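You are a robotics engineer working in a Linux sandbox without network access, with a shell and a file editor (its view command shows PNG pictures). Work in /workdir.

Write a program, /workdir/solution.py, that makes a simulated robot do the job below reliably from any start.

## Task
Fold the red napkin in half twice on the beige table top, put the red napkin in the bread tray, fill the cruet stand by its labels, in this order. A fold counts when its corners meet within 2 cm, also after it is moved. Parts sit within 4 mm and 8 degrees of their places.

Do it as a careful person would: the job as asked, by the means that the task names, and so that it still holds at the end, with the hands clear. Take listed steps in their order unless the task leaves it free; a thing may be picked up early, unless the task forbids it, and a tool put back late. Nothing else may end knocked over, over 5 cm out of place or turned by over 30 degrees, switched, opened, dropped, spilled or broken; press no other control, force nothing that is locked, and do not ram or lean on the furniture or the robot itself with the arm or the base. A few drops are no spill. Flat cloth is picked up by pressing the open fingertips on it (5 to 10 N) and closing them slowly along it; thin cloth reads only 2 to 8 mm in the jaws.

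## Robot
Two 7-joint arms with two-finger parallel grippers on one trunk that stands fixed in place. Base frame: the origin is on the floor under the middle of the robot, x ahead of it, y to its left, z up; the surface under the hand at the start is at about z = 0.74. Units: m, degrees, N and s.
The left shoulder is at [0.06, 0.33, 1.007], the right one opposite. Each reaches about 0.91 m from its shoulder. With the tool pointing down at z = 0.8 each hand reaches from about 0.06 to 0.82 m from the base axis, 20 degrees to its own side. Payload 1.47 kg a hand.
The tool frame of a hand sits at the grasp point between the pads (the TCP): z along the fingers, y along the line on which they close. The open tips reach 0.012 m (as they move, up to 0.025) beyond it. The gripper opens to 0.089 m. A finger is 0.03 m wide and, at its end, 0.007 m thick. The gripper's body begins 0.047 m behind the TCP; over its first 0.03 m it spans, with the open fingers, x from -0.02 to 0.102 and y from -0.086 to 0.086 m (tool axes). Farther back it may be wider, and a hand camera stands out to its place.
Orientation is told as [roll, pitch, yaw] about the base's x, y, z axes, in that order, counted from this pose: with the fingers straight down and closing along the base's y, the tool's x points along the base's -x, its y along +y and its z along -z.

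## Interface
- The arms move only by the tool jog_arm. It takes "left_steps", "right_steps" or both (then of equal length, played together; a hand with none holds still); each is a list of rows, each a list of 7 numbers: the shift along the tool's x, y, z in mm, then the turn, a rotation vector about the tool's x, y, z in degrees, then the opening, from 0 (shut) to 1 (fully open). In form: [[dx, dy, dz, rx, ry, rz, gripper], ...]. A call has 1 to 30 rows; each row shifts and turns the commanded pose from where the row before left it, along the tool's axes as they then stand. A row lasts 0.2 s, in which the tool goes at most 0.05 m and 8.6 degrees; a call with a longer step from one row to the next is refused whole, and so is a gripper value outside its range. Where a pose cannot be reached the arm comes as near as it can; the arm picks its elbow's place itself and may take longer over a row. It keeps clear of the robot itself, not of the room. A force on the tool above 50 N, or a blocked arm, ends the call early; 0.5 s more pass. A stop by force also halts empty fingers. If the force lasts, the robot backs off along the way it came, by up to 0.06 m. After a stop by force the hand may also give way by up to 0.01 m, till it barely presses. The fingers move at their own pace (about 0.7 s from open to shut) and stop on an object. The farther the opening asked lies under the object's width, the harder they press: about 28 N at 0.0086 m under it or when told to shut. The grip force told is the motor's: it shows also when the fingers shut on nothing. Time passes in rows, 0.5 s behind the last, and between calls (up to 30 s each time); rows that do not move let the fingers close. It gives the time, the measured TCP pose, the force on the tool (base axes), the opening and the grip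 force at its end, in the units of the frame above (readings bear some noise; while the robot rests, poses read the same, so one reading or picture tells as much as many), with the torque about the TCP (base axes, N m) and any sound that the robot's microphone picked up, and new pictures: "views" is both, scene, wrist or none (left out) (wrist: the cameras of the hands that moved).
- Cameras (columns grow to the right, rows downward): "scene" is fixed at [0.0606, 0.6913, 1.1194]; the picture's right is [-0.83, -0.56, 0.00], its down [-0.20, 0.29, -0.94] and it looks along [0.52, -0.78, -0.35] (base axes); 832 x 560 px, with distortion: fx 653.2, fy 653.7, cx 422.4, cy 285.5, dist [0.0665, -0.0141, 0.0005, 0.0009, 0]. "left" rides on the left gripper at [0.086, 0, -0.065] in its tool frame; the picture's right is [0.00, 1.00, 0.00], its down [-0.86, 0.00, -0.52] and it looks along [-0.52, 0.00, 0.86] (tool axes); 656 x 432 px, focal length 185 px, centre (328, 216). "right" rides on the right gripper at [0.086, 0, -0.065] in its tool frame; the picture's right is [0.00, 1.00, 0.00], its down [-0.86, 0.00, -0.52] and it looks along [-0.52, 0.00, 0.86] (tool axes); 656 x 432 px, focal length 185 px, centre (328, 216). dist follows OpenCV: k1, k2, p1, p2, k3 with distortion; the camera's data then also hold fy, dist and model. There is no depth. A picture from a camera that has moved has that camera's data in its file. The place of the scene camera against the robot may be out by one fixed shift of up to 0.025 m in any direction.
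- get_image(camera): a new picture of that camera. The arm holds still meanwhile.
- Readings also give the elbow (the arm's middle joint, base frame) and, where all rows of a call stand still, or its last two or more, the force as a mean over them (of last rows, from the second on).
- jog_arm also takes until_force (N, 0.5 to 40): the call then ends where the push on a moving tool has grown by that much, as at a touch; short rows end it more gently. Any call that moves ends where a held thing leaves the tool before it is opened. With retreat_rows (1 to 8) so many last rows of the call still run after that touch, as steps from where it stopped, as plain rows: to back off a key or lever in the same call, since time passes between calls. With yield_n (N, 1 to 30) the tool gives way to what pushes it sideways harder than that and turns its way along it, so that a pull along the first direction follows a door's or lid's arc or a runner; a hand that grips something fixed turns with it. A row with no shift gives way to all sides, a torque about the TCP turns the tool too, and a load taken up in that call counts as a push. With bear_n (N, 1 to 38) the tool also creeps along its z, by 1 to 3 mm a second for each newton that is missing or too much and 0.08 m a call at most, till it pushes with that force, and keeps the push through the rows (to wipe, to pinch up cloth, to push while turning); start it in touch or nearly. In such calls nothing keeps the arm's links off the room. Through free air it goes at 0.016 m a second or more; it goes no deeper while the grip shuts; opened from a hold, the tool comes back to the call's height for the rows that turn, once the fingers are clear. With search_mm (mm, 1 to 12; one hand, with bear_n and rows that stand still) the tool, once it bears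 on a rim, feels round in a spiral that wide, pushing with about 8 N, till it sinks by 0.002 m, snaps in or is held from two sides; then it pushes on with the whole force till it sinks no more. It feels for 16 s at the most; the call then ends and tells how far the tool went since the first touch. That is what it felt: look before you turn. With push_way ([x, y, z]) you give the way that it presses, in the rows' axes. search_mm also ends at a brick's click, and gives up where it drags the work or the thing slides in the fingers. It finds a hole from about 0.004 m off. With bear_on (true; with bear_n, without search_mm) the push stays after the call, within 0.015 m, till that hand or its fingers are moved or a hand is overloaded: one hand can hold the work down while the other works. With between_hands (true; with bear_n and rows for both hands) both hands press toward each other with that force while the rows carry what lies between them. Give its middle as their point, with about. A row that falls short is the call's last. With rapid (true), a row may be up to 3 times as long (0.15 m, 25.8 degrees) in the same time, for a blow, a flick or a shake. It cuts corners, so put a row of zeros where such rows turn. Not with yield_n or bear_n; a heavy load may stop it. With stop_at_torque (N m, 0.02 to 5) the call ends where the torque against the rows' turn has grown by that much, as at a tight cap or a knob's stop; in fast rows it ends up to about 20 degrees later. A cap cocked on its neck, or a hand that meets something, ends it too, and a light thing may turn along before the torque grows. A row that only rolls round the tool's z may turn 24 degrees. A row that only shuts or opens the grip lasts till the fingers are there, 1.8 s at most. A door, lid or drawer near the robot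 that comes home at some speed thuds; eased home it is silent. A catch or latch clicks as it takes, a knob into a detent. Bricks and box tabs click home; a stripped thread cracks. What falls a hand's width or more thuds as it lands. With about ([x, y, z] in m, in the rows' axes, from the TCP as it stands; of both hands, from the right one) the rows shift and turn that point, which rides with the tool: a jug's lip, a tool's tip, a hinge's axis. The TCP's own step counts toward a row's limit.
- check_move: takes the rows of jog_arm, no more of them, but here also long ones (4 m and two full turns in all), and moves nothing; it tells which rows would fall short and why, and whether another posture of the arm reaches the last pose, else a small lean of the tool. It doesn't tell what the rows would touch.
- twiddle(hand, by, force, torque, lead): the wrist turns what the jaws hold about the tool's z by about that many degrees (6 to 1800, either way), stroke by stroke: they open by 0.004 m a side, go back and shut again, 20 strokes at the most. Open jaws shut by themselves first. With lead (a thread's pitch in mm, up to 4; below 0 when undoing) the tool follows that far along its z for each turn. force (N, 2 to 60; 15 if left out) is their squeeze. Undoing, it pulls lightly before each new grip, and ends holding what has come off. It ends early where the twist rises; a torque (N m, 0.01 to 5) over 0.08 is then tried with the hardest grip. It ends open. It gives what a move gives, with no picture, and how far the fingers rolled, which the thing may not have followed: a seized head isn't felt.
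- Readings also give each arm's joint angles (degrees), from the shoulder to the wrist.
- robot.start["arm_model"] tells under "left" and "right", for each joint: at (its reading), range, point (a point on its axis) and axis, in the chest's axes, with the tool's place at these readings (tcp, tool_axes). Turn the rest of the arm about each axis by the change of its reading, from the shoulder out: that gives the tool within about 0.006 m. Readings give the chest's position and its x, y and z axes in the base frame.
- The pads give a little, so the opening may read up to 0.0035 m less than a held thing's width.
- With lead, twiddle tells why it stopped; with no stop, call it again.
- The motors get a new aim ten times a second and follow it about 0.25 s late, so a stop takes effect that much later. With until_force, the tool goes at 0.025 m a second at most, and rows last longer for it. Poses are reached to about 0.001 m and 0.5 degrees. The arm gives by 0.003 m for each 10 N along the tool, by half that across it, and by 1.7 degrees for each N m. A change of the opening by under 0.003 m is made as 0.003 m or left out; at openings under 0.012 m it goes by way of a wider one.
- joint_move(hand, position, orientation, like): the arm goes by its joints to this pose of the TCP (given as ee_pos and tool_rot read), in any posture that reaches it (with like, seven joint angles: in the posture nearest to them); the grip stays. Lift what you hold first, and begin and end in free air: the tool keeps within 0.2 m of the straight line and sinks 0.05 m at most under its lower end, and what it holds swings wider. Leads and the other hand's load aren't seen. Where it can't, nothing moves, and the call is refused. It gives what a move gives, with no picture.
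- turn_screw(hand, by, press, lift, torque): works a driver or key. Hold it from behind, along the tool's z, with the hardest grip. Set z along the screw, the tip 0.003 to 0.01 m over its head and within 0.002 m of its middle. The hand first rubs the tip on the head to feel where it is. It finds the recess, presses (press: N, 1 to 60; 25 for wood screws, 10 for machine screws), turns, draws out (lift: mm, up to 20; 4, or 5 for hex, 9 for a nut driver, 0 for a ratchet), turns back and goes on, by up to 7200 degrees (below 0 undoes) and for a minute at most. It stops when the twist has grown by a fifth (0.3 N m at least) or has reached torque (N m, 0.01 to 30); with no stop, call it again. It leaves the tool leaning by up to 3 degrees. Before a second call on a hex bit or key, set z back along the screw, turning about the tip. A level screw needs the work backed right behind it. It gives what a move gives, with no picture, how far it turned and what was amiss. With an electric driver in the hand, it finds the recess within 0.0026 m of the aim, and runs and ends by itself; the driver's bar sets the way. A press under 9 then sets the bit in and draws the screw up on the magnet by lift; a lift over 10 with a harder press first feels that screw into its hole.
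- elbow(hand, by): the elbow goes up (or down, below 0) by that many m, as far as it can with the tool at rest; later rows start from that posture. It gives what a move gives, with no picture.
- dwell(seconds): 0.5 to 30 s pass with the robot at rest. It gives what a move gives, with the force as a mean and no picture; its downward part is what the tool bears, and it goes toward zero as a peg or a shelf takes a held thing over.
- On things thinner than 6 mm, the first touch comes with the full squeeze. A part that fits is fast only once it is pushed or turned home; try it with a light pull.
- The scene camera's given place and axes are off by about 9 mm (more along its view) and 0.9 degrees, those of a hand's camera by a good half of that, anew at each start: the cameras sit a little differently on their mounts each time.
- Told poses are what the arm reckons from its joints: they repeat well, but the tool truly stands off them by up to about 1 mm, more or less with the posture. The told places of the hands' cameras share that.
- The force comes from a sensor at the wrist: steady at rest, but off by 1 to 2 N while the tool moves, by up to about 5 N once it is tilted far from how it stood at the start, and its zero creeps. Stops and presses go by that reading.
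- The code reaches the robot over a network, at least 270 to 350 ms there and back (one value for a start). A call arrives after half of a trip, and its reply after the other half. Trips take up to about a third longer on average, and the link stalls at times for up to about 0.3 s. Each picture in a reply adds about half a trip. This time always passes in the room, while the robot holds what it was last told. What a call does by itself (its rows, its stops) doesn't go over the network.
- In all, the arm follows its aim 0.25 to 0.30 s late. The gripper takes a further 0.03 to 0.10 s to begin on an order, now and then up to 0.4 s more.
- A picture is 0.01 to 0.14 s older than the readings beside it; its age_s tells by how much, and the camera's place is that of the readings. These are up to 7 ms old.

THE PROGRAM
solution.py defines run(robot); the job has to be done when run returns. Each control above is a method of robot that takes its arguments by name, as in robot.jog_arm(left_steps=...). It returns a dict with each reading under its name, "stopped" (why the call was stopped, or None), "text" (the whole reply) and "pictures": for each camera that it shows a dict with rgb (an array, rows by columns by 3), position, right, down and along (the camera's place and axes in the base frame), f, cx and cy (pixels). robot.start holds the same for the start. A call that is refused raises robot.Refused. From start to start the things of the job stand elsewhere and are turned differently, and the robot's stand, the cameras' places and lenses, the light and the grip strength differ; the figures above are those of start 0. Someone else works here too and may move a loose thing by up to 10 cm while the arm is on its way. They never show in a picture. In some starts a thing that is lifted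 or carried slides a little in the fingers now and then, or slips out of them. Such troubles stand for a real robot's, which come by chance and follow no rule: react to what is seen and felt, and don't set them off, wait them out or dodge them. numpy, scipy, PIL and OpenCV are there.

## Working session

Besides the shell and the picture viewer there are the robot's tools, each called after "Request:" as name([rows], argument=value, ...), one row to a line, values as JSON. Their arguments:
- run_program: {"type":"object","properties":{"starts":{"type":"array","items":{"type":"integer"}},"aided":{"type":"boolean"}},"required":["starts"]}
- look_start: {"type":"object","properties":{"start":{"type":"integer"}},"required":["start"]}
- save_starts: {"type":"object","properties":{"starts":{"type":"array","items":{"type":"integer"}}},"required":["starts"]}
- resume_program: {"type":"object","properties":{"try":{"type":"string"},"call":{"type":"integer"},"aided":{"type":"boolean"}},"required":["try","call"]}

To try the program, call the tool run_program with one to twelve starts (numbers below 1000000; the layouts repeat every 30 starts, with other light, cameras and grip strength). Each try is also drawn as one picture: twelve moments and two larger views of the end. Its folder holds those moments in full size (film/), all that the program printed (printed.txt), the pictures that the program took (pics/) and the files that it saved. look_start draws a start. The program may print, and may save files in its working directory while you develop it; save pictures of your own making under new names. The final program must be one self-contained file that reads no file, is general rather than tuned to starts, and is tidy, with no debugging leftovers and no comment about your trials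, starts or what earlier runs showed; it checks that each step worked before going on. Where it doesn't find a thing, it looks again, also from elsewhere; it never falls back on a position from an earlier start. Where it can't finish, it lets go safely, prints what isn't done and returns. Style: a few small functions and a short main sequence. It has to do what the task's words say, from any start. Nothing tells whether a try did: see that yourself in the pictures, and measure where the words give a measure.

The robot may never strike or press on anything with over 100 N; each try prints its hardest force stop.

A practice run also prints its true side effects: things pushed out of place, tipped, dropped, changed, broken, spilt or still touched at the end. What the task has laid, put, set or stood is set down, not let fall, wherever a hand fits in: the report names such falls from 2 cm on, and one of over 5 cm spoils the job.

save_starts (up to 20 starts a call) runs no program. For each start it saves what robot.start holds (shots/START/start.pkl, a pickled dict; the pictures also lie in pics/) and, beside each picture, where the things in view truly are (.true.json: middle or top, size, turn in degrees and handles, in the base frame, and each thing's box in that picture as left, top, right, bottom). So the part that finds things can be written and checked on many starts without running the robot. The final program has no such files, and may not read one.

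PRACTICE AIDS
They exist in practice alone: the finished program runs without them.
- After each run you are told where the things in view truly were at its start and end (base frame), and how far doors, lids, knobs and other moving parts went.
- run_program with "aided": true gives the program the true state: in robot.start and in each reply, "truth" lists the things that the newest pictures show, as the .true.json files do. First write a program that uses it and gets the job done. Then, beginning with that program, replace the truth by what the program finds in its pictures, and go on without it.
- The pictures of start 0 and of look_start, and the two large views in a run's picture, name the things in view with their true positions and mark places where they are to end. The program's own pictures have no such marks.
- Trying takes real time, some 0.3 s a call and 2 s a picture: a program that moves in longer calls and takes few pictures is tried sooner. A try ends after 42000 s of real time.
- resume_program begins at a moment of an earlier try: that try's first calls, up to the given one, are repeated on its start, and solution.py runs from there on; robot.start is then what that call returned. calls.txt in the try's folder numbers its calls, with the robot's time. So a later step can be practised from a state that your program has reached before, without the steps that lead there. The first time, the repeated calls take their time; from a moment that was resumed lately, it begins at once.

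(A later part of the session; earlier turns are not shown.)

```bash
cd /workdir; ls; wc -l src/*; cat mk.sh; ls w | head -80; ls runs | tail -30
```

```text
mk.sh
pics
runs
shots
solution.py
src
src_030
start0
w
  185 src/a_base.py
  211 src/b_rig.py
  173 src/c_find.py
  133 src/d_napkin.py
   64 src/dev.py
  275 src/e_cruets.py
  421 src/f_cloth.py
 1462 total
#!/bin/sh
cd /workdir; cat src/[a-h]_*.py src/dev.py w/$1.py > solution.py; python3 -c "import solution" && wc -l solution.py
a.jpg
a.png
b.jpg
c1.py
c2.py
c3.py
c4.py
cal.py
cl.py
dv.py
e1.py
e2.py
e3.py
e4.py
e5.py
ed.py
edges.pkl
f1.py
f2.py
f3.py
f4.py
f_cloth_026.py
f_cloth_027.py
f_cloth_drape.py
f_cloth_mid.py
f_cloth_old.py
g1.py
g2.py
g3.py
g4.py
g5.py
k1.py
k2.py
k3.py
k4.py
k5.py
kin0.py
lay.py
lg.sh
lib0.py
lib1.py
map.py
n1.py
n2.py
n3.py
n4.py
n5.py
n6.py
n7.log
n7.py
n8.py
outlines.pkl
q1.py
q2.py
q3.py
q4.py
r1.py
r2.py
r3.py
r4.py
r5.py
rounds.pkl
s1.py
s2.py
sc0.jpg
sc15.jpg
sheet.py
show.sh
src_before_030
src_before_cruets
state_105.pkl
state_109.pkl
state_128.pkl
state_135.pkl
state_139.pkl
state_15.pkl
state_158.pkl
state_165.pkl
state_169.pkl
state_19.pkl
029_start617
029_start619
029_start621
029_start624
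029_start625
029_start628
030_start630
030_start631
030_start632
030_start633
030_start635
030_start639
030_start641
030_start643
030_start647
030_start650
030_start652
030_start655
031_start661
031_start662
031_start664
031_start665
031_start666
031_start668
031_start669
031_start673
031_start680
031_start682
031_start683
031_start687
```

```bash
cd /workdir; cat src/a_base.py src/b_rig.py
```

```text
"""Fold the napkin in half twice, lay it in the bread tray, then fill the cruet stand.

Lengths are in metres and angles in degrees, in the base frame. A hand's pose is
(x, y, z, spin, lean_x, lean_y): spin is the bearing of the camera side of the hand, and
lean is how far the fingers point towards +x and +y instead of straight down.
"""
import itertools
from collections import namedtuple

import cv2
import numpy as np
from scipy.ndimage import gaussian_filter1d, map_coordinates, maximum_filter1d, minimum_filter1d
from scipy.optimize import least_squares, linear_sum_assignment
from scipy.spatial.transform import Rotation

HANDS = ("left", "right")
TABLE_Z = 0.74
OPEN, FINGERTIP = 0.0887, 0.024
UP, DOWN = np.array([0.0, 0.0, 1.0]), np.diag([-1.0, 1.0, -1.0])


class Failed(Exception):
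    """A step could not be finished."""


# ---------------------------------------------------------------- geometry

def vec(*parts):
    return np.hstack(parts).astype(float)


def norm(v):
    return np.linalg.norm(v, axis=-1)


def unit(v):
    return v / np.maximum(norm(v), 1e-9)[..., None]


def heading(angle):
    return np.stack([np.cos(np.radians(angle)), np.sin(np.radians(angle))], -1)


def bearing(v):
    return np.degrees(np.arctan2(v[..., 1], v[..., 0]))


def left_of(v):
    return np.stack([-v[..., 1], v[..., 0]], -1)


def wrap(angle, middle=0, period=360):
    return (angle - middle + period / 2) % period + middle - period / 2


def grid(*ranges):
    return np.stack(np.meshgrid(*ranges, indexing="ij"), -1).reshape(-1, len(ranges))


def at_height(places, z):
    return np.concatenate([places[..., :2], np.full(places.shape[:-1] + (1,), z)], -1)


def turned(rotvec):
    return Rotation.from_rotvec(np.reshape(rotvec, (-1, 3)), degrees=True).as_matrix().reshape(np.shape(rotvec) + (3,))


def tool_axes(pose):
    """The tool's x, y and z as columns, for one pose or many."""
    spin, lean_x, lean_y = np.moveaxis(pose[..., 3:6], -1, 0)
    return (turned(np.stack([lean_y, -lean_x, 0 * spin], -1))
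            @ turned(np.stack([0 * spin, 0 * spin, spin + 180], -1)) @ DOWN)


def box(centre, half, rotvec=(0, 0, 0), rounding=0.0):
    return vec(centre), vec(half), turned(rotvec), rounding


def distance_to(points, boxes):
    """Signed distance from each point to the nearest box."""
    nearest = np.full(points.shape[:-1], 1.0)
    for centre, half, axes, rounding in boxes:
        out = np.abs((points - centre) @ axes) - half
        nearest = np.minimum(nearest, norm(np.maximum(out, 0)) + np.minimum(out.max(-1), 0) - rounding)
    return nearest


def room_for(centres, radii, boxes):
    """Least distance from a set of balls to the boxes."""
    return (distance_to(centres, boxes) - radii).min(-1)


# ---------------------------------------------------------------- kinematics

FOLDED = vec(30, -45, 0, 90, 0, 135, 90)


class Arm:
    """Kinematics and bulk of one arm; every method works on many postures at once."""

    def __init__(self, start, hand):
        model, chest = start["arm_model"][hand], vec(start["chest position"])
        self.sign = 1 if hand == "left" else -1
        self.points, self.axes = np.array(model["point"]) + chest, unit(np.array(model["axis"]))
        self.tcp, self.tool = model["tcp"] + chest, np.array(model["tool_axes"]).T
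        self.zero, self.limits = vec(model["at"]), np.array(model["range"]) + [6, -6]
        self.shoulder = self.points[0]

    def forward(self, joints):
        """TCP, tool axes, and the point and axis of each joint."""
        rot, shift = np.tile(np.eye(3), (len(joints), 1, 1)), np.zeros((len(joints), 3))
        points, axes = [], []
        for point, axis, angle in zip(self.points, self.axes, (joints - self.zero).T):
            points.append(rot @ point + shift)
            axes.append(rot @ axis)
            rot = rot @ turned(np.outer(angle, axis))
            shift = points[-1] - rot @ point
        return rot @ self.tcp + shift, rot @ self.tool, np.stack(points, 1), np.stack(axes, 1)

    def inverse(self, poses, swing):
        """Joint angles with the third one held at swing, and whether they reach the poses."""
        outward, goal = bearing(poses[:, :2] - self.shoulder[:2]), tool_axes(poses)
        joints = np.tile(vec(0, 15, 0, 95, 0, 60, 0), (len(poses), 1))
        joints[:, 2] = swing
        joints[:, 0] = -self.sign * outward - 0.7 * joints[:, 2]
        joints[:, 6] = self.sign * (poses[:, 3] - outward)
        for _ in range(25):
            tcp, tool, points, axes = self.forward(joints)
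            error = np.c_[poses[:, :3] - tcp, 0.3 * Rotation.from_matrix(goal @ tool.mT).as_rotvec()]
            slopes = np.concatenate([np.cross(axes, tcp[:, None] - points), 0.3 * axes], 2)
            slopes[:, 2] = 0
            step = np.degrees(slopes @ np.linalg.solve(slopes.mT @ slopes + 2e-4 * np.eye(6), error[..., None]))[..., 0]
            joints = np.clip(joints + step / np.maximum(1, norm(step) / 30)[:, None], *self.limits.T)
        return joints, (norm(error) < 0.001) & (joints[:, 3] > 30) & (joints[:, 5] > 8)

    def in_reach(self, pose):
        """The pose with the least further lean about the fingertips that the arm needs; low down, both tips stay level."""
        angles, radial = vec(0, 8, -8, 15, -15, 22, -22, 30, -30, 38, -38, 45, -45), unit(pose[:2] - self.shoulder[:2])
        leans = np.concatenate([np.outer(angles[:7 if pose[2] < 0.79 else 0], heading(pose[3])), np.outer(angles, radial)])
        poses = pose + np.c_[np.zeros((len(leans), 4)), leans]
        tools = tool_axes(poses)
        poses[:, :3] += 0.015 * np.abs(tools[:, 2:, 0]) * UP - FINGERTIP * (tools[..., 2] + UP)
        return poses[self.inverse(poses, 0)[1].argmax()]

    def balls(self, joints, opening=OPEN):
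        """Centres and radii of balls that cover the arm, with a margin, and its hand."""
        tcp, tool, points, axes = self.forward(joints)
        elbow, wrist = points[:, 3], points[:, 5]
        knee = wrist - axes[:, 4] * ((wrist - elbow) * axes[:, 4]).sum(1, keepdims=True)
        spine = np.stack([elbow, knee, 0.7 * knee + 0.3 * wrist, 0.4 * knee + 0.6 * wrist, wrist], 1)
        links = np.concatenate([spine, spine - 0.08 * axes[:, [3, 3, 3, 5, 5]], points[:, 6:]], 1)
        hand, radii = hand_balls(tcp, tool, opening)
        return np.concatenate([links, hand], 1), np.r_[np.full(links.shape[1], 0.066), radii]

    def clearance(self, joints, opening, boxes):
        return room_for(*self.balls(joints, opening), boxes)

    def route(self, start, goal, boxes):
        """Postures that lead to goal: straight there, or by way of others where that gives more room."""
        stops = np.array([start, goal, np.r_[goal[:6], start[6]], np.r_[start[:6], goal[6]]]
                         + [vec(base, *FOLDED[1:]) for base in (start[0], FOLDED[0])]
                         + [vec(40, -15, 0, 120, 0, 75, roll) for roll in (start[6], goal[6])])
        legs = np.linspace(stops[:, None] + 0 * stops, stops + 0 * stops[:, None], 12)
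        lack = np.maximum(0.02 - self.clearance(legs.reshape(-1, 7), OPEN, boxes), 0).reshape(legs.shape[:3])
        cost = 1 + np.abs(legs[-1] - legs[0]).max(-1) / 90 + 10 * lack.sum(0) + 300 * np.maximum(np.diff(lack, axis=0), 0).sum(0)
        ways = [(0, *between, 1) for count in range(3) for between in itertools.permutations(range(2, len(stops)), count)]
        return stops[list(min(ways, key=lambda way: cost[way[:-1], way[1:]].sum())[1:])]


def hand_balls(tcp, tool, opening):
    """Centres and radii of balls that cover a hand with its camera."""
    finger = [(x, side * (opening / 2 + y), z, r) for x in (-0.011, 0.011) for side in (-1, 1)
              for y, z, r in ((0.004, 0.02, 0.005), (0.004, 0.005, 0.005), (0.018, -0.018, 0.011),
                              (0.025, -0.035, 0.012), (0.03, -0.052, 0.012))]
    body = [(0, y, z, 0.04) for y in (-0.022, 0.022) for z in (-0.105, -0.14)]
    balls = np.array(finger + body + [(0.086, 0, -0.07, 0.03), (0.06, 0, -0.11, 0.02)])
    return tcp[..., None, :] + balls[:, :3] @ tool.mT, balls[:, 3]


def furniture(table):
    """Keep-out zones round the table's middle: the cabinet, its handle, the mixer and the leaflet."""
    middle = vec(table, TABLE_Z)
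    return [box(middle + (0.25, -0.895, 0), (0.5, 0.5, 2)), box(middle + (-0.28, -0.92, 0), (0.04, 0.5, 0.52)),
            box(middle + (-0.1, 0.75, 0), (0.25, 0.3, 0.2)),
            box(middle + (0.235, 0.035, 0.124), (0.17, 0.285, 0.01), (0, -54, 0))]


# ---------------------------------------------------------------- cameras

class View:
    """One picture of a hand's camera, put right by how the camera sits on its mount (mm and degrees, picture axes)."""

    def __init__(self, picture, mount=np.zeros(6)):
        axes = np.c_[picture["right"], picture["down"], picture["along"]]
        self.position, self.axes = picture["position"] + axes @ mount[:3] / 1000, axes @ turned(mount[3:])
        self.focal, self.middle = picture["f"], vec(picture["cx"], picture["cy"]) - 0.5
        self.rgb = picture["rgb"].astype(np.float32)
        self.clear = np.ones(self.rgb.shape[:2], np.float32)
        self.tones = cv2.GaussianBlur(np.log(self.rgb + 20), (0, 0), 0.6)
        self.warmth = self.tones[..., 0] - self.tones[..., 2]
        down, right = np.gradient(self.tones, axis=(0, 1))
        self.slopes = np.stack([(right * right).sum(2), (right * down).sum(2), (down * down).sum(2)], -1)

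    def hide_fingers(self, tcp, tool, width):
        """Mark the pixels that the fingers, and anything between them, may cover."""
        tip, half = 0.012 if width > 0.085 else 0.026, width / 2
        finger = np.array([(0.017, 0, 0), (0.017, 0.011, 0), (0.017, 0.014, -0.025), (0.02, 0.04, -0.036),
                           (0.02, 0.05, -0.055), (-0.017, 0, -0.055), (-0.017, -0.001, 0)]) + (0, half, tip)
        shapes = [self.project(tcp + finger * (1, side, 1) @ tool.T).astype(np.int32) for side in (-1, 1)]
        for shape in shapes if width > 0.045 else [np.concatenate(shapes)]:
            cv2.fillConvexPoly(self.clear, cv2.convexHull(shape), 0)
        self.clear[shapes[0][4, 1]:] = 0
        return self

    def balance(self, table):
        """Measure colours against the table top's, as (brightness, red less green, green less blue)."""
        points = at_height(table + grid(np.arange(-0.35, 0.12, 0.01), np.arange(-0.35, 0.35, 0.01)), TABLE_Z)
        colours = self.tones @ np.float32([[1 / 3, 1, 0], [1 / 3, -1, 1], [1 / 3, 0, -1]])
        self.colours = colours - np.median(self.sample(colours, points)[self.sees(points)], 0)
        return self

    def project(self, points):
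        rays = (points - self.position) @ self.axes
        return self.middle + self.focal * rays[..., :2] / np.maximum(rays[..., 2:], 1e-3)

    def sample(self, image, points):
        """An image derived from the picture, read at these points; 0 outside it."""
        pixels = self.project(points).astype(np.float32).reshape(-1, 1, 2)
        parts = [cv2.remap(image, pixels[i:i + 30000], None, cv2.INTER_LINEAR) for i in range(0, len(pixels), 30000)]
        return np.concatenate(parts).reshape(points.shape[:-1] + image.shape[2:])

    def sees(self, points):
        return self.sample(self.clear, points) > 0.99


# Stretches of an open finger's outline as its camera sees it (tool axes, mm).
FINGER_OUTLINE = np.array([[(15, 50.2, 10.1), (15, 48, 10.1)], [(10, 44.5, 10), (-10, 44.5, 10)],
                           [(-15, 44.9, 7), (-15, 44.9, -16)], [(15, 53.1, -18), (15, 52.7, -6)],
                           [(15, 52.1, 2), (15, 52, 9)]]) / 1000


def calibrate(pictures, tcp, tool):
    """How the camera sits on its mount, from where its open fingers show in the pictures."""
    view = View(pictures[-1])
    bright = np.max([p["rgb"].mean(2) for p in pictures], 0)
    lines = tcp + np.stack([FINGER_OUTLINE, FINGER_OUTLINE[:, ::-1] * (1, -1, 1)]).reshape(-1, 2, 3) @ tool.T
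    points = (np.linspace(lines[:, 0], lines[:, 1], 5, axis=1).reshape(-1, 3) - view.position) @ view.axes
    outward = left_of(unit(view.project(lines[:, 1]) - view.project(lines[:, 0]))).repeat(5, 0)

    def pixels(mount):
        rays = (points - mount[..., None, :3] / 1000) @ turned(mount[..., 3:])
        return view.middle + view.focal * rays[..., :2] / rays[..., 2:]

    def shade(where):
        return np.log(map_coordinates(bright, [where[..., 1], where[..., 0]], order=1) + 10)

    mounts, steps = grid(*[np.arange(-21, 22, 1.5)] * 3, *[[0]] * 3), np.linspace(-3.5, 3.5, 29)
    mount = mounts[(shade(pixels(mounts) + 1.5 * outward) - shade(pixels(mounts) - 1.5 * outward)).sum(1).argmax()]
    for _ in range(5):
        rise = np.maximum(np.diff(shade(pixels(mount)[:, None] + steps[:, None] * outward[:, None])), 0) ** 2 + 1e-9
        edge = pixels(mount) + outward * (rise @ (steps[1:] + steps[:-1]) / 2 / rise.sum(1))[:, None]
        mount = least_squares(lambda guess: np.r_[((pixels(guess) - edge) * outward).sum(1), (4, 2, 1.5) * guess[3:]],
                              mount, loss="soft_l1", f_scale=0.5).x
    return mount


# ---------------------------------------------------------------- motion

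class Rig:
    """The robot, its latest readings, and what is known about its cameras and the table's place."""

    def __init__(self, robot):
        self.robot, self.reading = robot, robot.start
        self.arms = {hand: Arm(robot.start, hand) for hand in HANDS}
        self.opening = dict.fromkeys(HANDS, OPEN)
        self.mounts, self.table = dict.fromkeys(HANDS, np.zeros(6)), None

    def call(self, control, **arguments):
        self.reading = getattr(self.robot, control)(**arguments)
        return self.reading["stopped"]

    def joints(self, hand):
        return vec(self.reading[hand + "_joint angles"])

    def width(self, hand):
        return self.reading[hand + "_grip_width"]

    def tool(self, hand):
        return Rotation.from_euler("xyz", self.reading[hand + "_tool_rot"], degrees=True).as_matrix() @ DOWN

    def pose(self, hand):
        tcp, tool = vec(self.reading[hand + "_ee_pos"]), self.tool(hand)
        lean = np.degrees(np.arccos(min(1, -tool[2, 2]))) * unit(tool[:2, 2])
        spin = bearing(turned([-lean[1], lean[0], 0]) @ tool[:, 0])
        arm = self.arms[hand]
        return vec(tcp, wrap(spin, bearing(tcp - arm.shoulder) + arm.sign * self.joints(hand)[6]), lean)

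    def picture(self, hand):
        return self.robot.get_image(camera=hand)["pictures"][hand]

    def look(self, hand):
        view = View(self.picture(hand), self.mounts[hand])
        return view.hide_fingers(self.pose(hand)[:3], self.tool(hand), self.width(hand))

    def move(self, ways, step=0.04, **options):
        """Take each hand along straight lines through its waypoints; returns why it stopped early, if it did.

        A waypoint may give: to (the pose or its first part), by (a shift), z, spin, lean, opening, rows.
        """
        ways = {hand: way if isinstance(way, list) else [way] for hand, way in ways.items()}
        paths = {hand: [vec(self.pose(hand), self.opening[hand])] for hand in ways}
        for points in itertools.zip_longest(*ways.values(), fillvalue={}):
            goals = [waypoint(path[-1], point) for path, point in zip(paths.values(), points)]
            spans = [goal - path[-1] for path, goal in zip(paths.values(), goals)]
            count = max([p.get("rows", 1) for p in points] + [norm(s[:3]) / step for s in spans]
                        + [(abs(s[3]) + norm(s[4:6])) / 8 for s in spans])
            for path, goal in zip(paths.values(), goals):
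                path.extend(np.linspace(path[-1], goal, int(np.ceil(count)) + 1)[1:])
        rows = {hand: as_rows(np.array(path)) for hand, path in paths.items()}
        for first in range(0, len(next(iter(rows.values()))), 30):
            part = {hand: rows[hand][first:first + 30] for hand in rows}
            stopped = self.call("jog_arm", **{hand + "_steps": part[hand] for hand in part}, **options)
            self.opening.update({hand: part[hand][-1][6] * OPEN for hand in part})
            if stopped:
                return stopped
            slack = 0.03 if "bear_n" in options else 0.012
            if any(norm(self.pose(hand)[:3] - paths[hand][first + len(part[hand])][:3]) > slack for hand in part):
                log('SHORT', [(h, self.pose(h), paths[h][-1]) for h in part])
                return "fell short"
        return None

    def swing(self, hand, joints, halvings=2):
        """Go straight to a posture by the joints, in shorter legs if the robot refuses."""
        tcp, tool = self.arms[hand].forward(joints[None])[:2]
        angles = Rotation.from_matrix(tool[0] @ DOWN).as_euler("xyz", degrees=True)
        try:
            return self.call("joint_move", hand=hand, position=tcp[0].tolist(), orientation=angles.tolist(),
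                             like=joints.tolist())
        except self.robot.Refused:
            if not halvings:
                return "refused"
        return self.swing(hand, (self.joints(hand) + joints) / 2, halvings - 1) or self.swing(hand, joints, halvings - 1)

    def go_to(self, hand, joints):
        """Bring a raised hand to a posture, round the furniture and the other arm."""
        other = other_hand(hand)
        centres, radii = self.arms[other].balls(self.joints(other)[None])
        boxes = [box(centre, (0, 0, 0), rounding=radius) for centre, radius in zip(centres[0], radii) if radius > 0.025]
        if self.table is not None:
            boxes += furniture(self.table) + [box(vec(self.table, TABLE_Z), (0.38, 0.36, 0.1))]
        for _ in range(3):
            if np.abs(joints - self.joints(hand)).max() < 3:
                return
            if not any(self.swing(hand, stop) for stop in self.arms[hand].route(self.joints(hand), joints, boxes)):
                return
            self.move({hand: dict(by=(0, 0.03 * np.sign(0.05 - self.pose(hand)[1]), 0.03))})
        raise Failed(f"the {hand} arm finds no way")

    def travel(self, hand, pose):
        """Go to a pose through free air, with the elbow as square as the furniture allows."""
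        arm, swings = self.arms[hand], vec(0, -20, -40)
        joints, reached = arm.inverse(np.tile(arm.in_reach(pose), (3, 1)), swings)
        room = np.minimum(arm.clearance(joints, OPEN, [] if self.table is None else furniture(self.table)), 0.03)
        self.go_to(hand, joints[np.where(reached, room + 1e-4 * swings, -1).argmax()])

    def travel_both(self, poses):
        for hand in sorted(HANDS, key=lambda hand: self.pose(hand)[2]):
            self.travel(hand, poses[hand])

    def rest(self, hand):
        """Bring a raised hand to its resting place, out of the other one's way."""
        if hand == "left":
            self.travel(hand, vec(0.28, 0.42, 1.1, 20, 0, 0))
        else:
            self.go_to(hand, FOLDED)


def other_hand(hand):
    return HANDS[hand == "left"]


def waypoint(state, point):
    """The pose and opening that a waypoint asks for, starting from state."""
    state = state.copy()
    for key, first in (("to", 0), ("z", 2), ("spin", 3), ("lean", 4), ("opening", 6)):
        if key in point:
            state[first:first + np.size(point[key])] = point[key]
    state[:3] += point.get("by", 0)
    return state


def as_rows(path):
    tools = tool_axes(path)
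    shifts = (np.diff(path[:, :3], axis=0)[:, None] @ tools[:-1])[:, 0]
    turns = Rotation.from_matrix(tools[:-1].mT @ tools[1:]).as_rotvec(degrees=True)
    return np.c_[1000 * shifts, turns, np.clip(path[1:, 6] / OPEN, 0, 1)].tolist()
```

```bash
cd /workdir; cat src/f_cloth.py
```

```text
# ---------------------------------------------------------------- handling cloth
# A hold is (offset, spin, lean): a hand's place, spin and lean along the line that the hands share.

PINCH_WIDTH, PINCH_Z, HEM_DEPTH = 0.04, 0.767, 0.021
STILL, LEFT_SHOULDER, CHANCE = vec(0, 0), vec(0.06, 0.33), np.random.default_rng(0)


def hold_poses(rig, holds, place, z, line):
    return {hand: rig.arms[hand].in_reach(vec(place + offset * heading(line), z, line + spin, lean * heading(line)))
            for hand, (offset, spin, lean) in holds.items()}


def widened(holds, by):
    return {hand: (offset + by / 2 * np.sign(offset), spin, lean) for hand, (offset, spin, lean) in holds.items()}


def hand_spin(arm, at, axis, turn, goal):
    """A spin along this axis that leaves the wrist room to turn on by turn on its way to goal."""
    outward = bearing(np.array([at, goal]) - arm.shoulder[:2])
    spins = wrap(axis + vec(0, 180), outward[0])
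    strain = np.maximum(np.abs(spins - outward[0]), np.abs(spins + turn - outward[1]))
    return spins[(np.maximum(strain, 160) - arm.sign * np.sin(np.radians(spins + turn))).argmin()]


def room_to_pinch(scene, pose, stroke=STILL):
    """Whether both fingertips would rest on the table there, not too near the robot and clear of all else."""
    on_table = abs(tool_axes(pose)[2, 1]) < 0.08 and pose[0] > scene.table[0] - 0.36 and pose[1] < scene.table[1] + 0.345
    if not on_table or pose[0] < 0.24 or norm(pose[:2] - LEFT_SHOULDER) < 0.243:
        return False
    places = pose[:3] + np.array([vec(STILL, -0.005), vec(stroke, -0.005)])
    return room_for(*hand_balls(places, tool_axes(pose), PINCH_WIDTH), scene.obstacles()).min() > 0.003


def hands_apart(poses):
    (left, radii), (right, _) = (hand_balls(pose[:3], tool_axes(pose), PINCH_WIDTH) for pose in poses.values())
    return (norm(left[:, None] - right) - radii[:, None] - radii).min() > 0.02


def touch_down(rig, poses, opening):
    """Bring the fingertips from above to just over the table; rises again if something is in the way."""
    stopped = rig.move({hand: [dict(to=pose + (0, 0, 0.08, 0, 0, 0), opening=opening), dict(to=pose, rows=3)]
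                        for hand, pose in poses.items()}, step=0.048)
    if stopped:
        rig.move({hand: dict(by=(0, 0, 0.06)) for hand in poses})
    return not stopped


def pinch(rig, poses, outward=STILL, force=7, opening=PINCH_WIDTH, doubled=None):
    """Pinch up the cloth at each hand's pose and lift it a little; lets go again unless all hands hold some.

    At an edge that faces outward the inner finger stands still, so that the rest of the cloth stays put.
    The hand named as doubled has to catch two layers.
    """
    if not touch_down(rig, poses, opening):
        return False
    for _ in range(3):
        if (gap := max(map(rig.width, poses))) > 0.015:
            rig.opening.update(dict.fromkeys(poses, gap))
            shut = dict(opening=0, by=vec(outward * (0.003 - gap / 2), 0), rows=gap / (0.004 if outward.any() else 0.007))
            rig.move({hand: [dict(rows=5), shut] for hand in poses}, bear_n=force)
    rig.move({hand: dict(by=(0, 0, 0.02)) for hand in poses})
    peek(rig, 'pinched', *([doubled] if doubled else []))
    if holds_cloth(rig, poses) and (doubled is None or rig.width(doubled) > 0.0022):
        return True
    rig.move({hand: dict(z=pose[2] + 0.004) for hand, pose in poses.items()})
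    let_go(rig, poses, outward, opening + 0.005)
    return False


def holds_cloth(rig, hands):
    return all(0.0006 < rig.width(hand) < 0.02 for hand in hands)


def let_go(rig, hands, way=None, opening=PINCH_WIDTH):
    """Open the fingers and rise. Given a way, one finger holds the cloth down and the other strokes it flat that way."""
    if way is None:
        rig.move({hand: dict(opening=opening, rows=3) for hand in hands})
    else:
        stroke = dict(opening=opening, by=vec(way * (opening / 2 - 0.002), -1.3 * opening ** 2), rows=opening / 0.006)
        rig.move({hand: [dict(rows=5), stroke] for hand in hands}, bear_n=7)
    rig.move({hand: dict(by=(0, 0, 0.07), rows=3) for hand in hands})


def draw_taut(rig, holds, line, longest):
    """Part the hands until the hanging cloth is taut between them; returns the holds for that width."""
    def span():
        return norm(rig.pose("left")[:2] - rig.pose("right")[:2])

    rig.move({"right": dict(by=vec((span() - longest) * heading(line), 0))}, until_force=2.5, step=0.002)
    log('  taut', round(2 * holds["left"][0], 4), round(span(), 4), round(longest, 4))
    return widened(holds, span() - 0.003 - 2 * holds["left"][0])


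def carry(rig, holds, stops):
    """Take the held cloth through (place, height, line, rows) stops."""
    poses = [(hold_poses(rig, holds, place, z, line), rows) for place, z, line, rows in stops]
    return rig.move({hand: [dict(to=pose[hand], rows=rows) for pose, rows in poses] for hand in holds}, step=0.048)


def hoist(rig, holds, lines, place, z):
    """Lift the held cloth clear and bring it to hang over a place, turning it from one line to the other."""
    here = np.mean([rig.pose(hand)[:2] for hand in holds], 0)
    carry(rig, holds, [(here + share * (place - here), z - 0.1 * (1 - share) * (z > 1), np.interp(share, (0, 1), lines), 3)
                       for share in (0.1, 0.6, 1, 1)])
    peek(rig, 'hang', 'scene')


def lay(rig, holds, lines, end, side, length):
    """Lift cloth that will hang by this length and lay it down as far as end.

    The hands move to the right of their line, or with side -1 to its left.
    """
    way, touch, line = side * heading(lines[1] - 90), TABLE_Z + 0.002 + length, lines[1]
    start, low = end - (length - 0.01) * way, PINCH_Z + 0.002
    hoist(rig, holds, lines, start - 0.03 * way, touch + 0.03)
    carry(rig, holds, [(start + 0.02 * way, touch - 0.012, line, 3), (end - 0.015 * way, low + 0.016, line, length / 0.026),
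                       (end, low, line, 2)])
    peek(rig, 'laid')


# ---------------------------------------------------------------- spreading the napkin

def hem_spots(napkin, first, last, way):
    """Choices of (place, outward) for pinching near both ends of a straight stretch of outline, and the way inward."""
    along = unit(napkin.at(last) - napkin.at(first))
    inward = HEM_DEPTH * way * left_of(along)
    return [[(napkin.at(end + side * way * slide) + inward, -side * along) for slide in (7, 14, 21, 28)]
            for end, side in ((first, 1), (last, -1))], inward


def lifting_pairs(napkin, free_side, turn):
    """Pairs of places that may be neighbouring corners, as (merit, choices, inward or None).

    What hung lowest, towards free_side, is the surest; with turn, the right edge comes first.
    """
    angles, free = napkin.angles(12), free_side * (napkin.outline - napkin.outline.mean(0))[:, 0]
    for pair in map(list, itertools.combinations(napkin.tips(), 2)):
        tips = napkin.outline[pair]
        outward = [unit(napkin.at(tip) - (napkin.at(tip - 12) + napkin.at(tip + 12)) / 2) for tip in pair]
        merit = (np.interp(norm(tips[0] - tips[1]), (0, SIDE, 0.34, 0.5), (0, 0.48, 0.48, 0)) + 2 * free[pair].max()
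                 - 0.0015 * np.maximum(angles[pair] - 90, 0).sum())
        yield (merit - (napkin.area > 0.7),
               [[(tip - depth * out, out) for depth in (0.019, 0.03, 0.045)] for tip, out in zip(tips, outward)], None)
    for tip, way in itertools.product(napkin.tips(), (-1, 1) if free_side else ()):
        count = napkin.straight_run(tip, way)
        pair = [tip, min((tip + way * np.arange(max(count - 20, 0), count + 1)) % len(angles), key=lambda i: angles[i])]
        length, blunt = norm(napkin.at(pair[0]) - napkin.at(pair[1])), np.minimum(np.abs(angles[pair] - 90), 60)
        if length > 0.17:
            yield (0.3 + 1.5 * length + np.sort(free[pair]) @ (0.3, 2) - blunt @ (0.002, 0.001), *hem_spots(napkin, *pair, way))
    if napkin.area > 0.85:
        ends, flaws = norm(napkin.corners()[:, None] - napkin.outline).argmin(1), napkin.flaws()
        for side, liking in enumerate((0.03 if turn else -0.007, 0.008 * free_side, -0.1, -0.008 * free_side)):
            yield 2 + liking - flaws[side], *hem_spots(napkin, *ends[[side, side - 3]], 1)


def plan_pinches(rig, scene, choices):
    """Poses for both hands at the first free choices, the line between them, and the holds along it."""
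    spots = [next(((at, out) for at, out in end if room_to_pinch(scene, vec(at, PINCH_Z, bearing(out), 0, 0))), None)
             for end in choices]
    if None in spots:
        return None
    spots.sort(key=lambda spot: -spot[0] @ (0.2, 1))
    across = spots[0][0] - spots[1][0]
    line, poses, holds = wrap(bearing(across), 90), {}, {}
    for (hand, arm), (at, out) in zip(rig.arms.items(), spots):
        turn, offset = wrap(90 * arm.sign - bearing(out), 90 - line), arm.sign * (norm(across) / 2 + 0.003)
        spin = hand_spin(arm, at, bearing(out), turn, scene.spread + (-0.15, offset))
        poses[hand], holds[hand] = arm.in_reach(vec(at, PINCH_Z, spin, 0, 0)), (offset, spin + turn - 90, 0)
    if all(room_to_pinch(scene, pose) for pose in poses.values()) and hands_apart(poses):
        if hands_apart(hold_poses(rig, holds, scene.spread, 1, 90)):
            return poses, line, holds
    return None


def lay_out(rig, scene, holds, line, free_side):
    """Lay the napkin, held by a hem, flat with its free edge far from the robot (1) or near it (-1)."""
    lay(rig, holds, (line, 90), scene.spread - (0.124 * free_side, 0), -free_side, SIDE - 0.02)
    let_go(rig, holds, vec(-free_side, 0))
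    return free_side


def shake_out(rig, scene, poses, line, holds, inward):
    """Lift the napkin by two places, let it hang and lay it out; returns the side of its free edge."""
    log('pair', inward is not None, False, poses['left'].round(2), poses['right'].round(2))
    if not pinch(rig, poses, STILL if inward is None else -unit(inward)):
        return None
    if inward is not None:
        return lay_out(rig, scene, holds, line, np.sign(heading(line - 90) @ inward))
    middle = scene.spread
    carry(rig, widened(holds, 0.04), [(middle + (0, 0.04), 1.0, 90, 1)])
    rig.move({"right": dict(to=vec(middle[0], rig.pose("left")[1] - 0.37))}, until_force=2.5)
    span = min(rig.pose("left")[1] - rig.pose("right")[1] - 0.01, 0.3)
    lay(rig, widened(holds, span - 2 * holds["left"][0]), (90, 90), middle - (0.11, 0), -1, 0.25)
    let_go(rig, holds)
    return 1


def draw_out(rig, scene, pose):
    """Lift the napkin with the left hand alone and lay it in the open."""
    rig.rest("right")
    if pinch(rig, {"left": pose}):
        lay(rig, {"left": (0, pose[3] - 90, 0)}, (90, 90), scene.spread + (-0.07, 0.03), -1, 0.24)
        let_go(rig, ["left"])
    gather(rig, scene.spread)
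    return 1


def fetch(rig, scene, napkin):
    """Draw out a napkin that two hands cannot get at."""
    log('pair F F')
    spots = napkin.outline[::5] + 0.025 * left_of(unit(np.roll(napkin.outline, -3, 0) - np.roll(napkin.outline, 3, 0)))[::5]
    for spot, spin in itertools.product(sorted(spots, key=lambda spot: norm(spot - scene.spread + (0.1, -0.1))), (0, 45, -45, 90)):
        if room_to_pinch(scene, vec(spot, PINCH_Z, spin, 0, 0)):
            if room_to_pinch(scene, pose := rig.arms["left"].in_reach(vec(spot, PINCH_Z, spin, 0, 0))):
                return draw_out(rig, scene, pose)
    raise Failed("the napkin cannot be reached")


def smooth(rig, scene, napkin):
    """Stroke crumpled corners flat, outwards; tells whether there were any."""
    square, stroked = napkin.square(), False
    for corner, missing in zip(square, napkin.missing()):
        out = unit(corner - square.mean(0))
        hand, start = HANDS[int(out[1] < 0)], corner - max(0.06, 2 * missing + 0.02) * out
        arm = rig.arms[hand]
        pose = arm.in_reach(vec(start, PINCH_Z, wrap(bearing(out) + 90, bearing(start - arm.shoulder[:2]), 180), 0, 0))
        if 0.008 < missing < 0.04 and room_to_pinch(scene, pose, 0.055 * out):
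            log('SMOOTH', hand, round(missing, 3), pose.round(2))
            if touch_down(rig, {hand: pose}, 0.004):
                let_go(rig, [hand], out, 0.075)
            rig.move({hand: dict(to=lookouts(rig, scene.spread)[hand], opening=OPEN)})
            stroked = True
    return stroked


def spread(rig, scene):
    """Work the napkin open until it lies flat."""
    free_side, best, flawed = 0, 0, 0
    for k in range(ROUNDS):
        released = np.array([rig.pose(hand)[:2] for hand in HANDS])
        napkin = look(rig, scene, str(k))
        if napkin.area > 0.85 and not napkin.is_flat() and smooth(rig, scene, napkin):
            napkin = look(rig, scene, str(k) + 's')
        if napkin.is_flat():
            return napkin
        stuck, best = napkin.area < min(best + 0.03, 0.8), max(best, napkin.area)
        flawed += napkin.area > 0.85

        def liking(pair):
            again = all(norm(released - choices[0][0]).min() < 0.045 for choices in pair[1])
            return pair[0] + 0.08 * stuck * CHANCE.normal() - 0.3 * (again and napkin.area < 0.8)

        pairs = sorted(lifting_pairs(napkin, free_side, flawed % 3 == 0), key=liking, reverse=True)
        plan = next(((*plan, inward) for _, choices, inward in pairs if (plan := plan_pinches(rig, scene, choices))), None)
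        free_side = (shake_out(rig, scene, *plan) if plan else fetch(rig, scene, napkin)) or free_side
    raise Failed("the napkin does not lie flat")


# ---------------------------------------------------------------- folding the napkin

FOLD_AT, FOLD_LINE = vec(-0.185, 0.18), 25
FLAP, HEM_MARGINS = 0.036, {"left": 0.006, "right": 0.011}


def edge_holds(rig, ends, depth, goal_line, inset=0.014, leans=(0, 0)):
    """Poses, line and holds for the hands near both ends of an edge (given anticlockwise), this deep inside it."""
    left, right = sorted(ends, key=lambda end: -end @ (0.2, 1))
    line, holds = wrap(bearing(left - right), 90), {}
    for (hand, arm), end, lean in zip(rig.arms.items(), (left, right), leans):
        spin = hand_spin(arm, end, line, goal_line - line, end)
        holds[hand] = (arm.sign * (norm(left - right) / 2 - inset), spin - line, lean)
    place = ends.mean(0) + depth * left_of(unit(ends[1] - ends[0]))
    return hold_poses(rig, holds, place, PINCH_Z, line), line, holds


def free_corners(rig, place, way):
    """The two corners that lie ahead of the hands, each as its own hand sees it."""
    found = []
    for hand in HANDS:
        napkin = Napkin([rig.look(hand)], place)
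        sideways = unit(rig.pose(hand)[:2] - place)
        found.append(napkin.corner(way + sideways, (napkin.outline - place) @ way > 0.045))
    return np.array(found)


def line_up(rig, holds, place, line, side):
    """Lower the held hem by steps, following the hem under it as that shifts; returns the place and line it ends at.

    The upper hem is to end a little short of the lower one, so that a finger can later catch both.
    """
    for height in (0.02, 0.01):
        carry(rig, holds, [(place, PINCH_Z + height, line, 5)])
        way, rig.robot.tag = side * heading(line - 90), f'laid{height}'
        left, right = (overhang(rig.look(hand), place + (offset - 0.015 * np.sign(offset)) * heading(line)
                                + (FLAP + HEM_MARGINS[hand]) * way, way) for hand, (offset, _, _) in holds.items())
        log('  overhang', round(left, 4), round(right, 4), place, round(line, 2)); nap('lineup')
        place, line = place + (left + right) / 2 * way, line - side * np.degrees((left - right) / SIDE)
    carry(rig, holds, [(place, PINCH_Z + 0.004, line, 3)])
    return place, line


def first_fold(rig, scene, napkin):
    """Lift the napkin by a hem, lay its lower half down, and set the held corners on the free ones.

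    Returns the way that the hems then face, or None if the napkin is still unfolded.
    """
    for ends in napkin.corners()[[[3, 0], [1, 2], [0, 1]]]:
        poses, line, holds = edge_holds(rig, ends, 0.024, FOLD_LINE)
        if all(room_to_pinch(scene, pose) for pose in poses.values()):
            break
    outward = -left_of(unit(ends[1] - ends[0]))
    log('pair', True, False, poses['left'].round(2), poses['right'].round(2))
    if not pinch(rig, poses, outward):
        return None
    side = np.sign(heading(line - 90) @ outward)
    way = side * heading(FOLD_LINE - 90)
    hem = scene.table + FOLD_AT + SIDE / 4 * way
    for _ in range(2):
        hoist(rig, holds, (line, FOLD_LINE), hem + 0.025 * way, PINCH_Z + SIDE)
        holds, line = draw_taut(rig, holds, FOLD_LINE, SIDE - 0.005), FOLD_LINE
        carry(rig, holds, [(hem - back * way, PINCH_Z + height, line, rows) for back, height, rows in
                           ((-0.01, 0.289, 2), (0.06, 0.267, 3), (0.2, 0.141, 7), (0.195, 0.108, 2), (0.14, 0.085, 4))])
        rig.robot.tag = 'half'
        targets = free_corners(rig, hem - 0.14 * way, way)
        log('targets', targets.round(3).tolist(), 'span', round(norm(targets[0] - targets[1]), 3), (targets - hem) @ way); nap('half')
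        if holds_cloth(rig, holds) and -0.012 < norm(targets[0] - targets[1]) - SIDE < 0.02 and np.ptp(targets @ way) < 0.025:
            break
    else:
        lay_out(rig, scene, holds, line, -side)
        return None
    line = wrap(bearing(targets[0] - targets[1]), FOLD_LINE)
    place = targets.mean(0) - 0.0045 * heading(line) - (FLAP + 0.005) * side * heading(line - 90)
    place, line = line_up(rig, holds, place, line, side)
    peek(rig, 'laid', *holds)
    way = side * heading(line - 90)
    let_go(rig, holds, way)
    if VAR['iron']:
        peek(rig, 'unironed', *holds)
        if touch_down(rig, hold_poses(rig, widened(holds, -0.022), place - 0.004 * way, PINCH_Z + 0.002, line), 0.004):
            let_go(rig, holds, way, 0.052)
    return way


def middle_line(napkin, hem_way):
    """Both ends of the line that halves the doubled napkin, square to its hem; the end at the hem comes last."""
    along, middle = heading(wrap(bearing(hem_way) + 90, 0, 180)), napkin.outline.mean(0)
    near, far = (napkin.crossings(middle + end * along, hem_way)[1] for end in (-0.11, 0.11))
    along = unit(far - near)
    hem_way = left_of(along) * np.sign(left_of(along) @ hem_way)
    hem = (napkin.outline - near)[(napkin.outline - near) @ hem_way > -0.04] @ along
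    return napkin.crossings(near + ((hem.min() + hem.max()) / 2 + 0.0045) * along, hem_way)


def second_fold(rig, scene, napkin, hem_way):
    """Pinch up both layers along their middle, so that the halves hang together, and lay them down.

    Returns the way that the open end then faces, or None if the layers could not be caught.
    """
    ends, hem_hand, opening = middle_line(napkin, hem_way), HANDS[int(hem_way[1] < 0)], VAR['opening']
    hem_way, leans = unit(ends[1] - ends[0]), (-13, 8) if hem_hand == "left" else (-3, 13)
    poses, line, holds = edge_holds(rig, ends, 0, bearing(hem_way) % 180, 0.019, leans)
    rig.move({hand: dict(to=pose, by=(0, 0, 0.08)) for hand, pose in poses.items()})
    rig.robot.tag = 'hover'
    more = overhang(rig.look(hem_hand), ends[1], hem_way)
    ends[1] += np.clip(more, -0.008, 0.008) * hem_way
    poses, line, holds = edge_holds(rig, ends, 0, line, 0.019, leans)
    log('MID', hem_hand, ends.round(4).tolist(), round(more, 4), {h: p.round(3).tolist() for h, p in poses.items()})
    if not pinch(rig, poses, STILL, 10, opening, hem_hand if VAR['strict'] else None):
        return None
    rig.move({hand: dict(by=(0, 0, 0.025)) for hand in holds}); peek(rig, 'mid', *holds, 'scene')
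    along, touch = heading(line - 90), PINCH_Z + SIDE / 2 - opening / 2
    end = scene.table + FOLD_AT - 0.075 * along
    hoist(rig, holds, (line, line), end + 0.21 * along, touch + 0.03)
    carry(rig, holds, [(end + ahead * along, z, line, rows) for ahead, z, rows in
                       ((0.19, touch, 2), (0.14, touch - 0.015, 2), (0.085, touch - 0.055, 3), (0.015, PINCH_Z + 0.02, 5),
                        (0, PINCH_Z + 0.006, 2))])
    peek(rig, 'lay', *holds)
    let_go(rig, holds, opening=0.03)
    return along


def slide(rig, start, end, turn):
    """Press on the napkin's middle, and slide and turn it on the table."""
    arm = rig.arms["left"]
    spin = bearing(start - arm.shoulder[:2]) + 45 - turn / 2
    if touch_down(rig, {"left": arm.in_reach(vec(start, PINCH_Z - 0.002, spin, 0, 0))}, 0.08):
        rig.move({"left": [dict(rows=5), dict(by=vec(end - start, 0), spin=spin + turn)]}, step=0.015, bear_n=6)
        rig.move({"left": dict(by=(0, 0, 0.07), rows=3)})


def put_in_tray(rig, scene, napkin, open_way, depth=0.024):
    """Draw the folded napkin by its second fold over the tray's rim, so that its corners stay on each other."""
    way, corners = heading(scene.tray[2] - 90), napkin.corners()
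    facing = max(left_of(unit(corners - np.roll(corners, -1, 0))), key=lambda out: -out @ open_way)
    rig.rest("right")
    slide(rig, corners.mean(0), scene.tray[:2] - 0.25 * way, wrap(bearing(way) - bearing(facing)))
    rig.move({"left": dict(to=vec(scene.tray[:2] - 0.2 * way, 0.98, 0, 0, 0), opening=OPEN)})
    rig.robot.tag = 'slid'
    views = [rig.look("left")]
    napkin = Napkin(views, scene.tray[:2] - 0.25 * way); nap('slid')
    tray, fit = find_tray(views, scene.tray, (0.02, 0.02, 9))
    log('tray', scene.tray, tray, fit)
    if fit > 0.4:
        scene.tray = tray
    ends = np.array([napkin.corner(way + side * left_of(way)) for side in (-1, 1)])
    line = bearing(ends[1] - ends[0])
    grip = max(napkin.crossings(ends.mean(0), way), key=lambda end: end @ way) - depth * way
    holds = {"left": (0, 0, 0)}
    if not pinch(rig, hold_poses(rig, holds, grip, PINCH_Z + 0.003, line), heading(line - 90), 10):
        return False
    peek(rig, 'taken', 'left')
    middle, line, high = scene.tray[:2], scene.tray[2], PINCH_Z + 0.08
    carry(rig, holds, [(middle - 0.15 * way, high, line, 5), (middle - 0.06 * way, high, line, 6)])
    peek(rig, 'hang', 'scene')
    carry(rig, holds, [(middle + 0.02 * way, PINCH_Z + 0.04, line, 6), (middle + 0.07 * way, PINCH_Z + 0.02, line, 4),
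                       (middle + 0.07 * way, PINCH_Z + 0.01, line, 2)])
    peek(rig, 'laid', *holds)
    let_go(rig, holds, opening=0.03)
    return True
```

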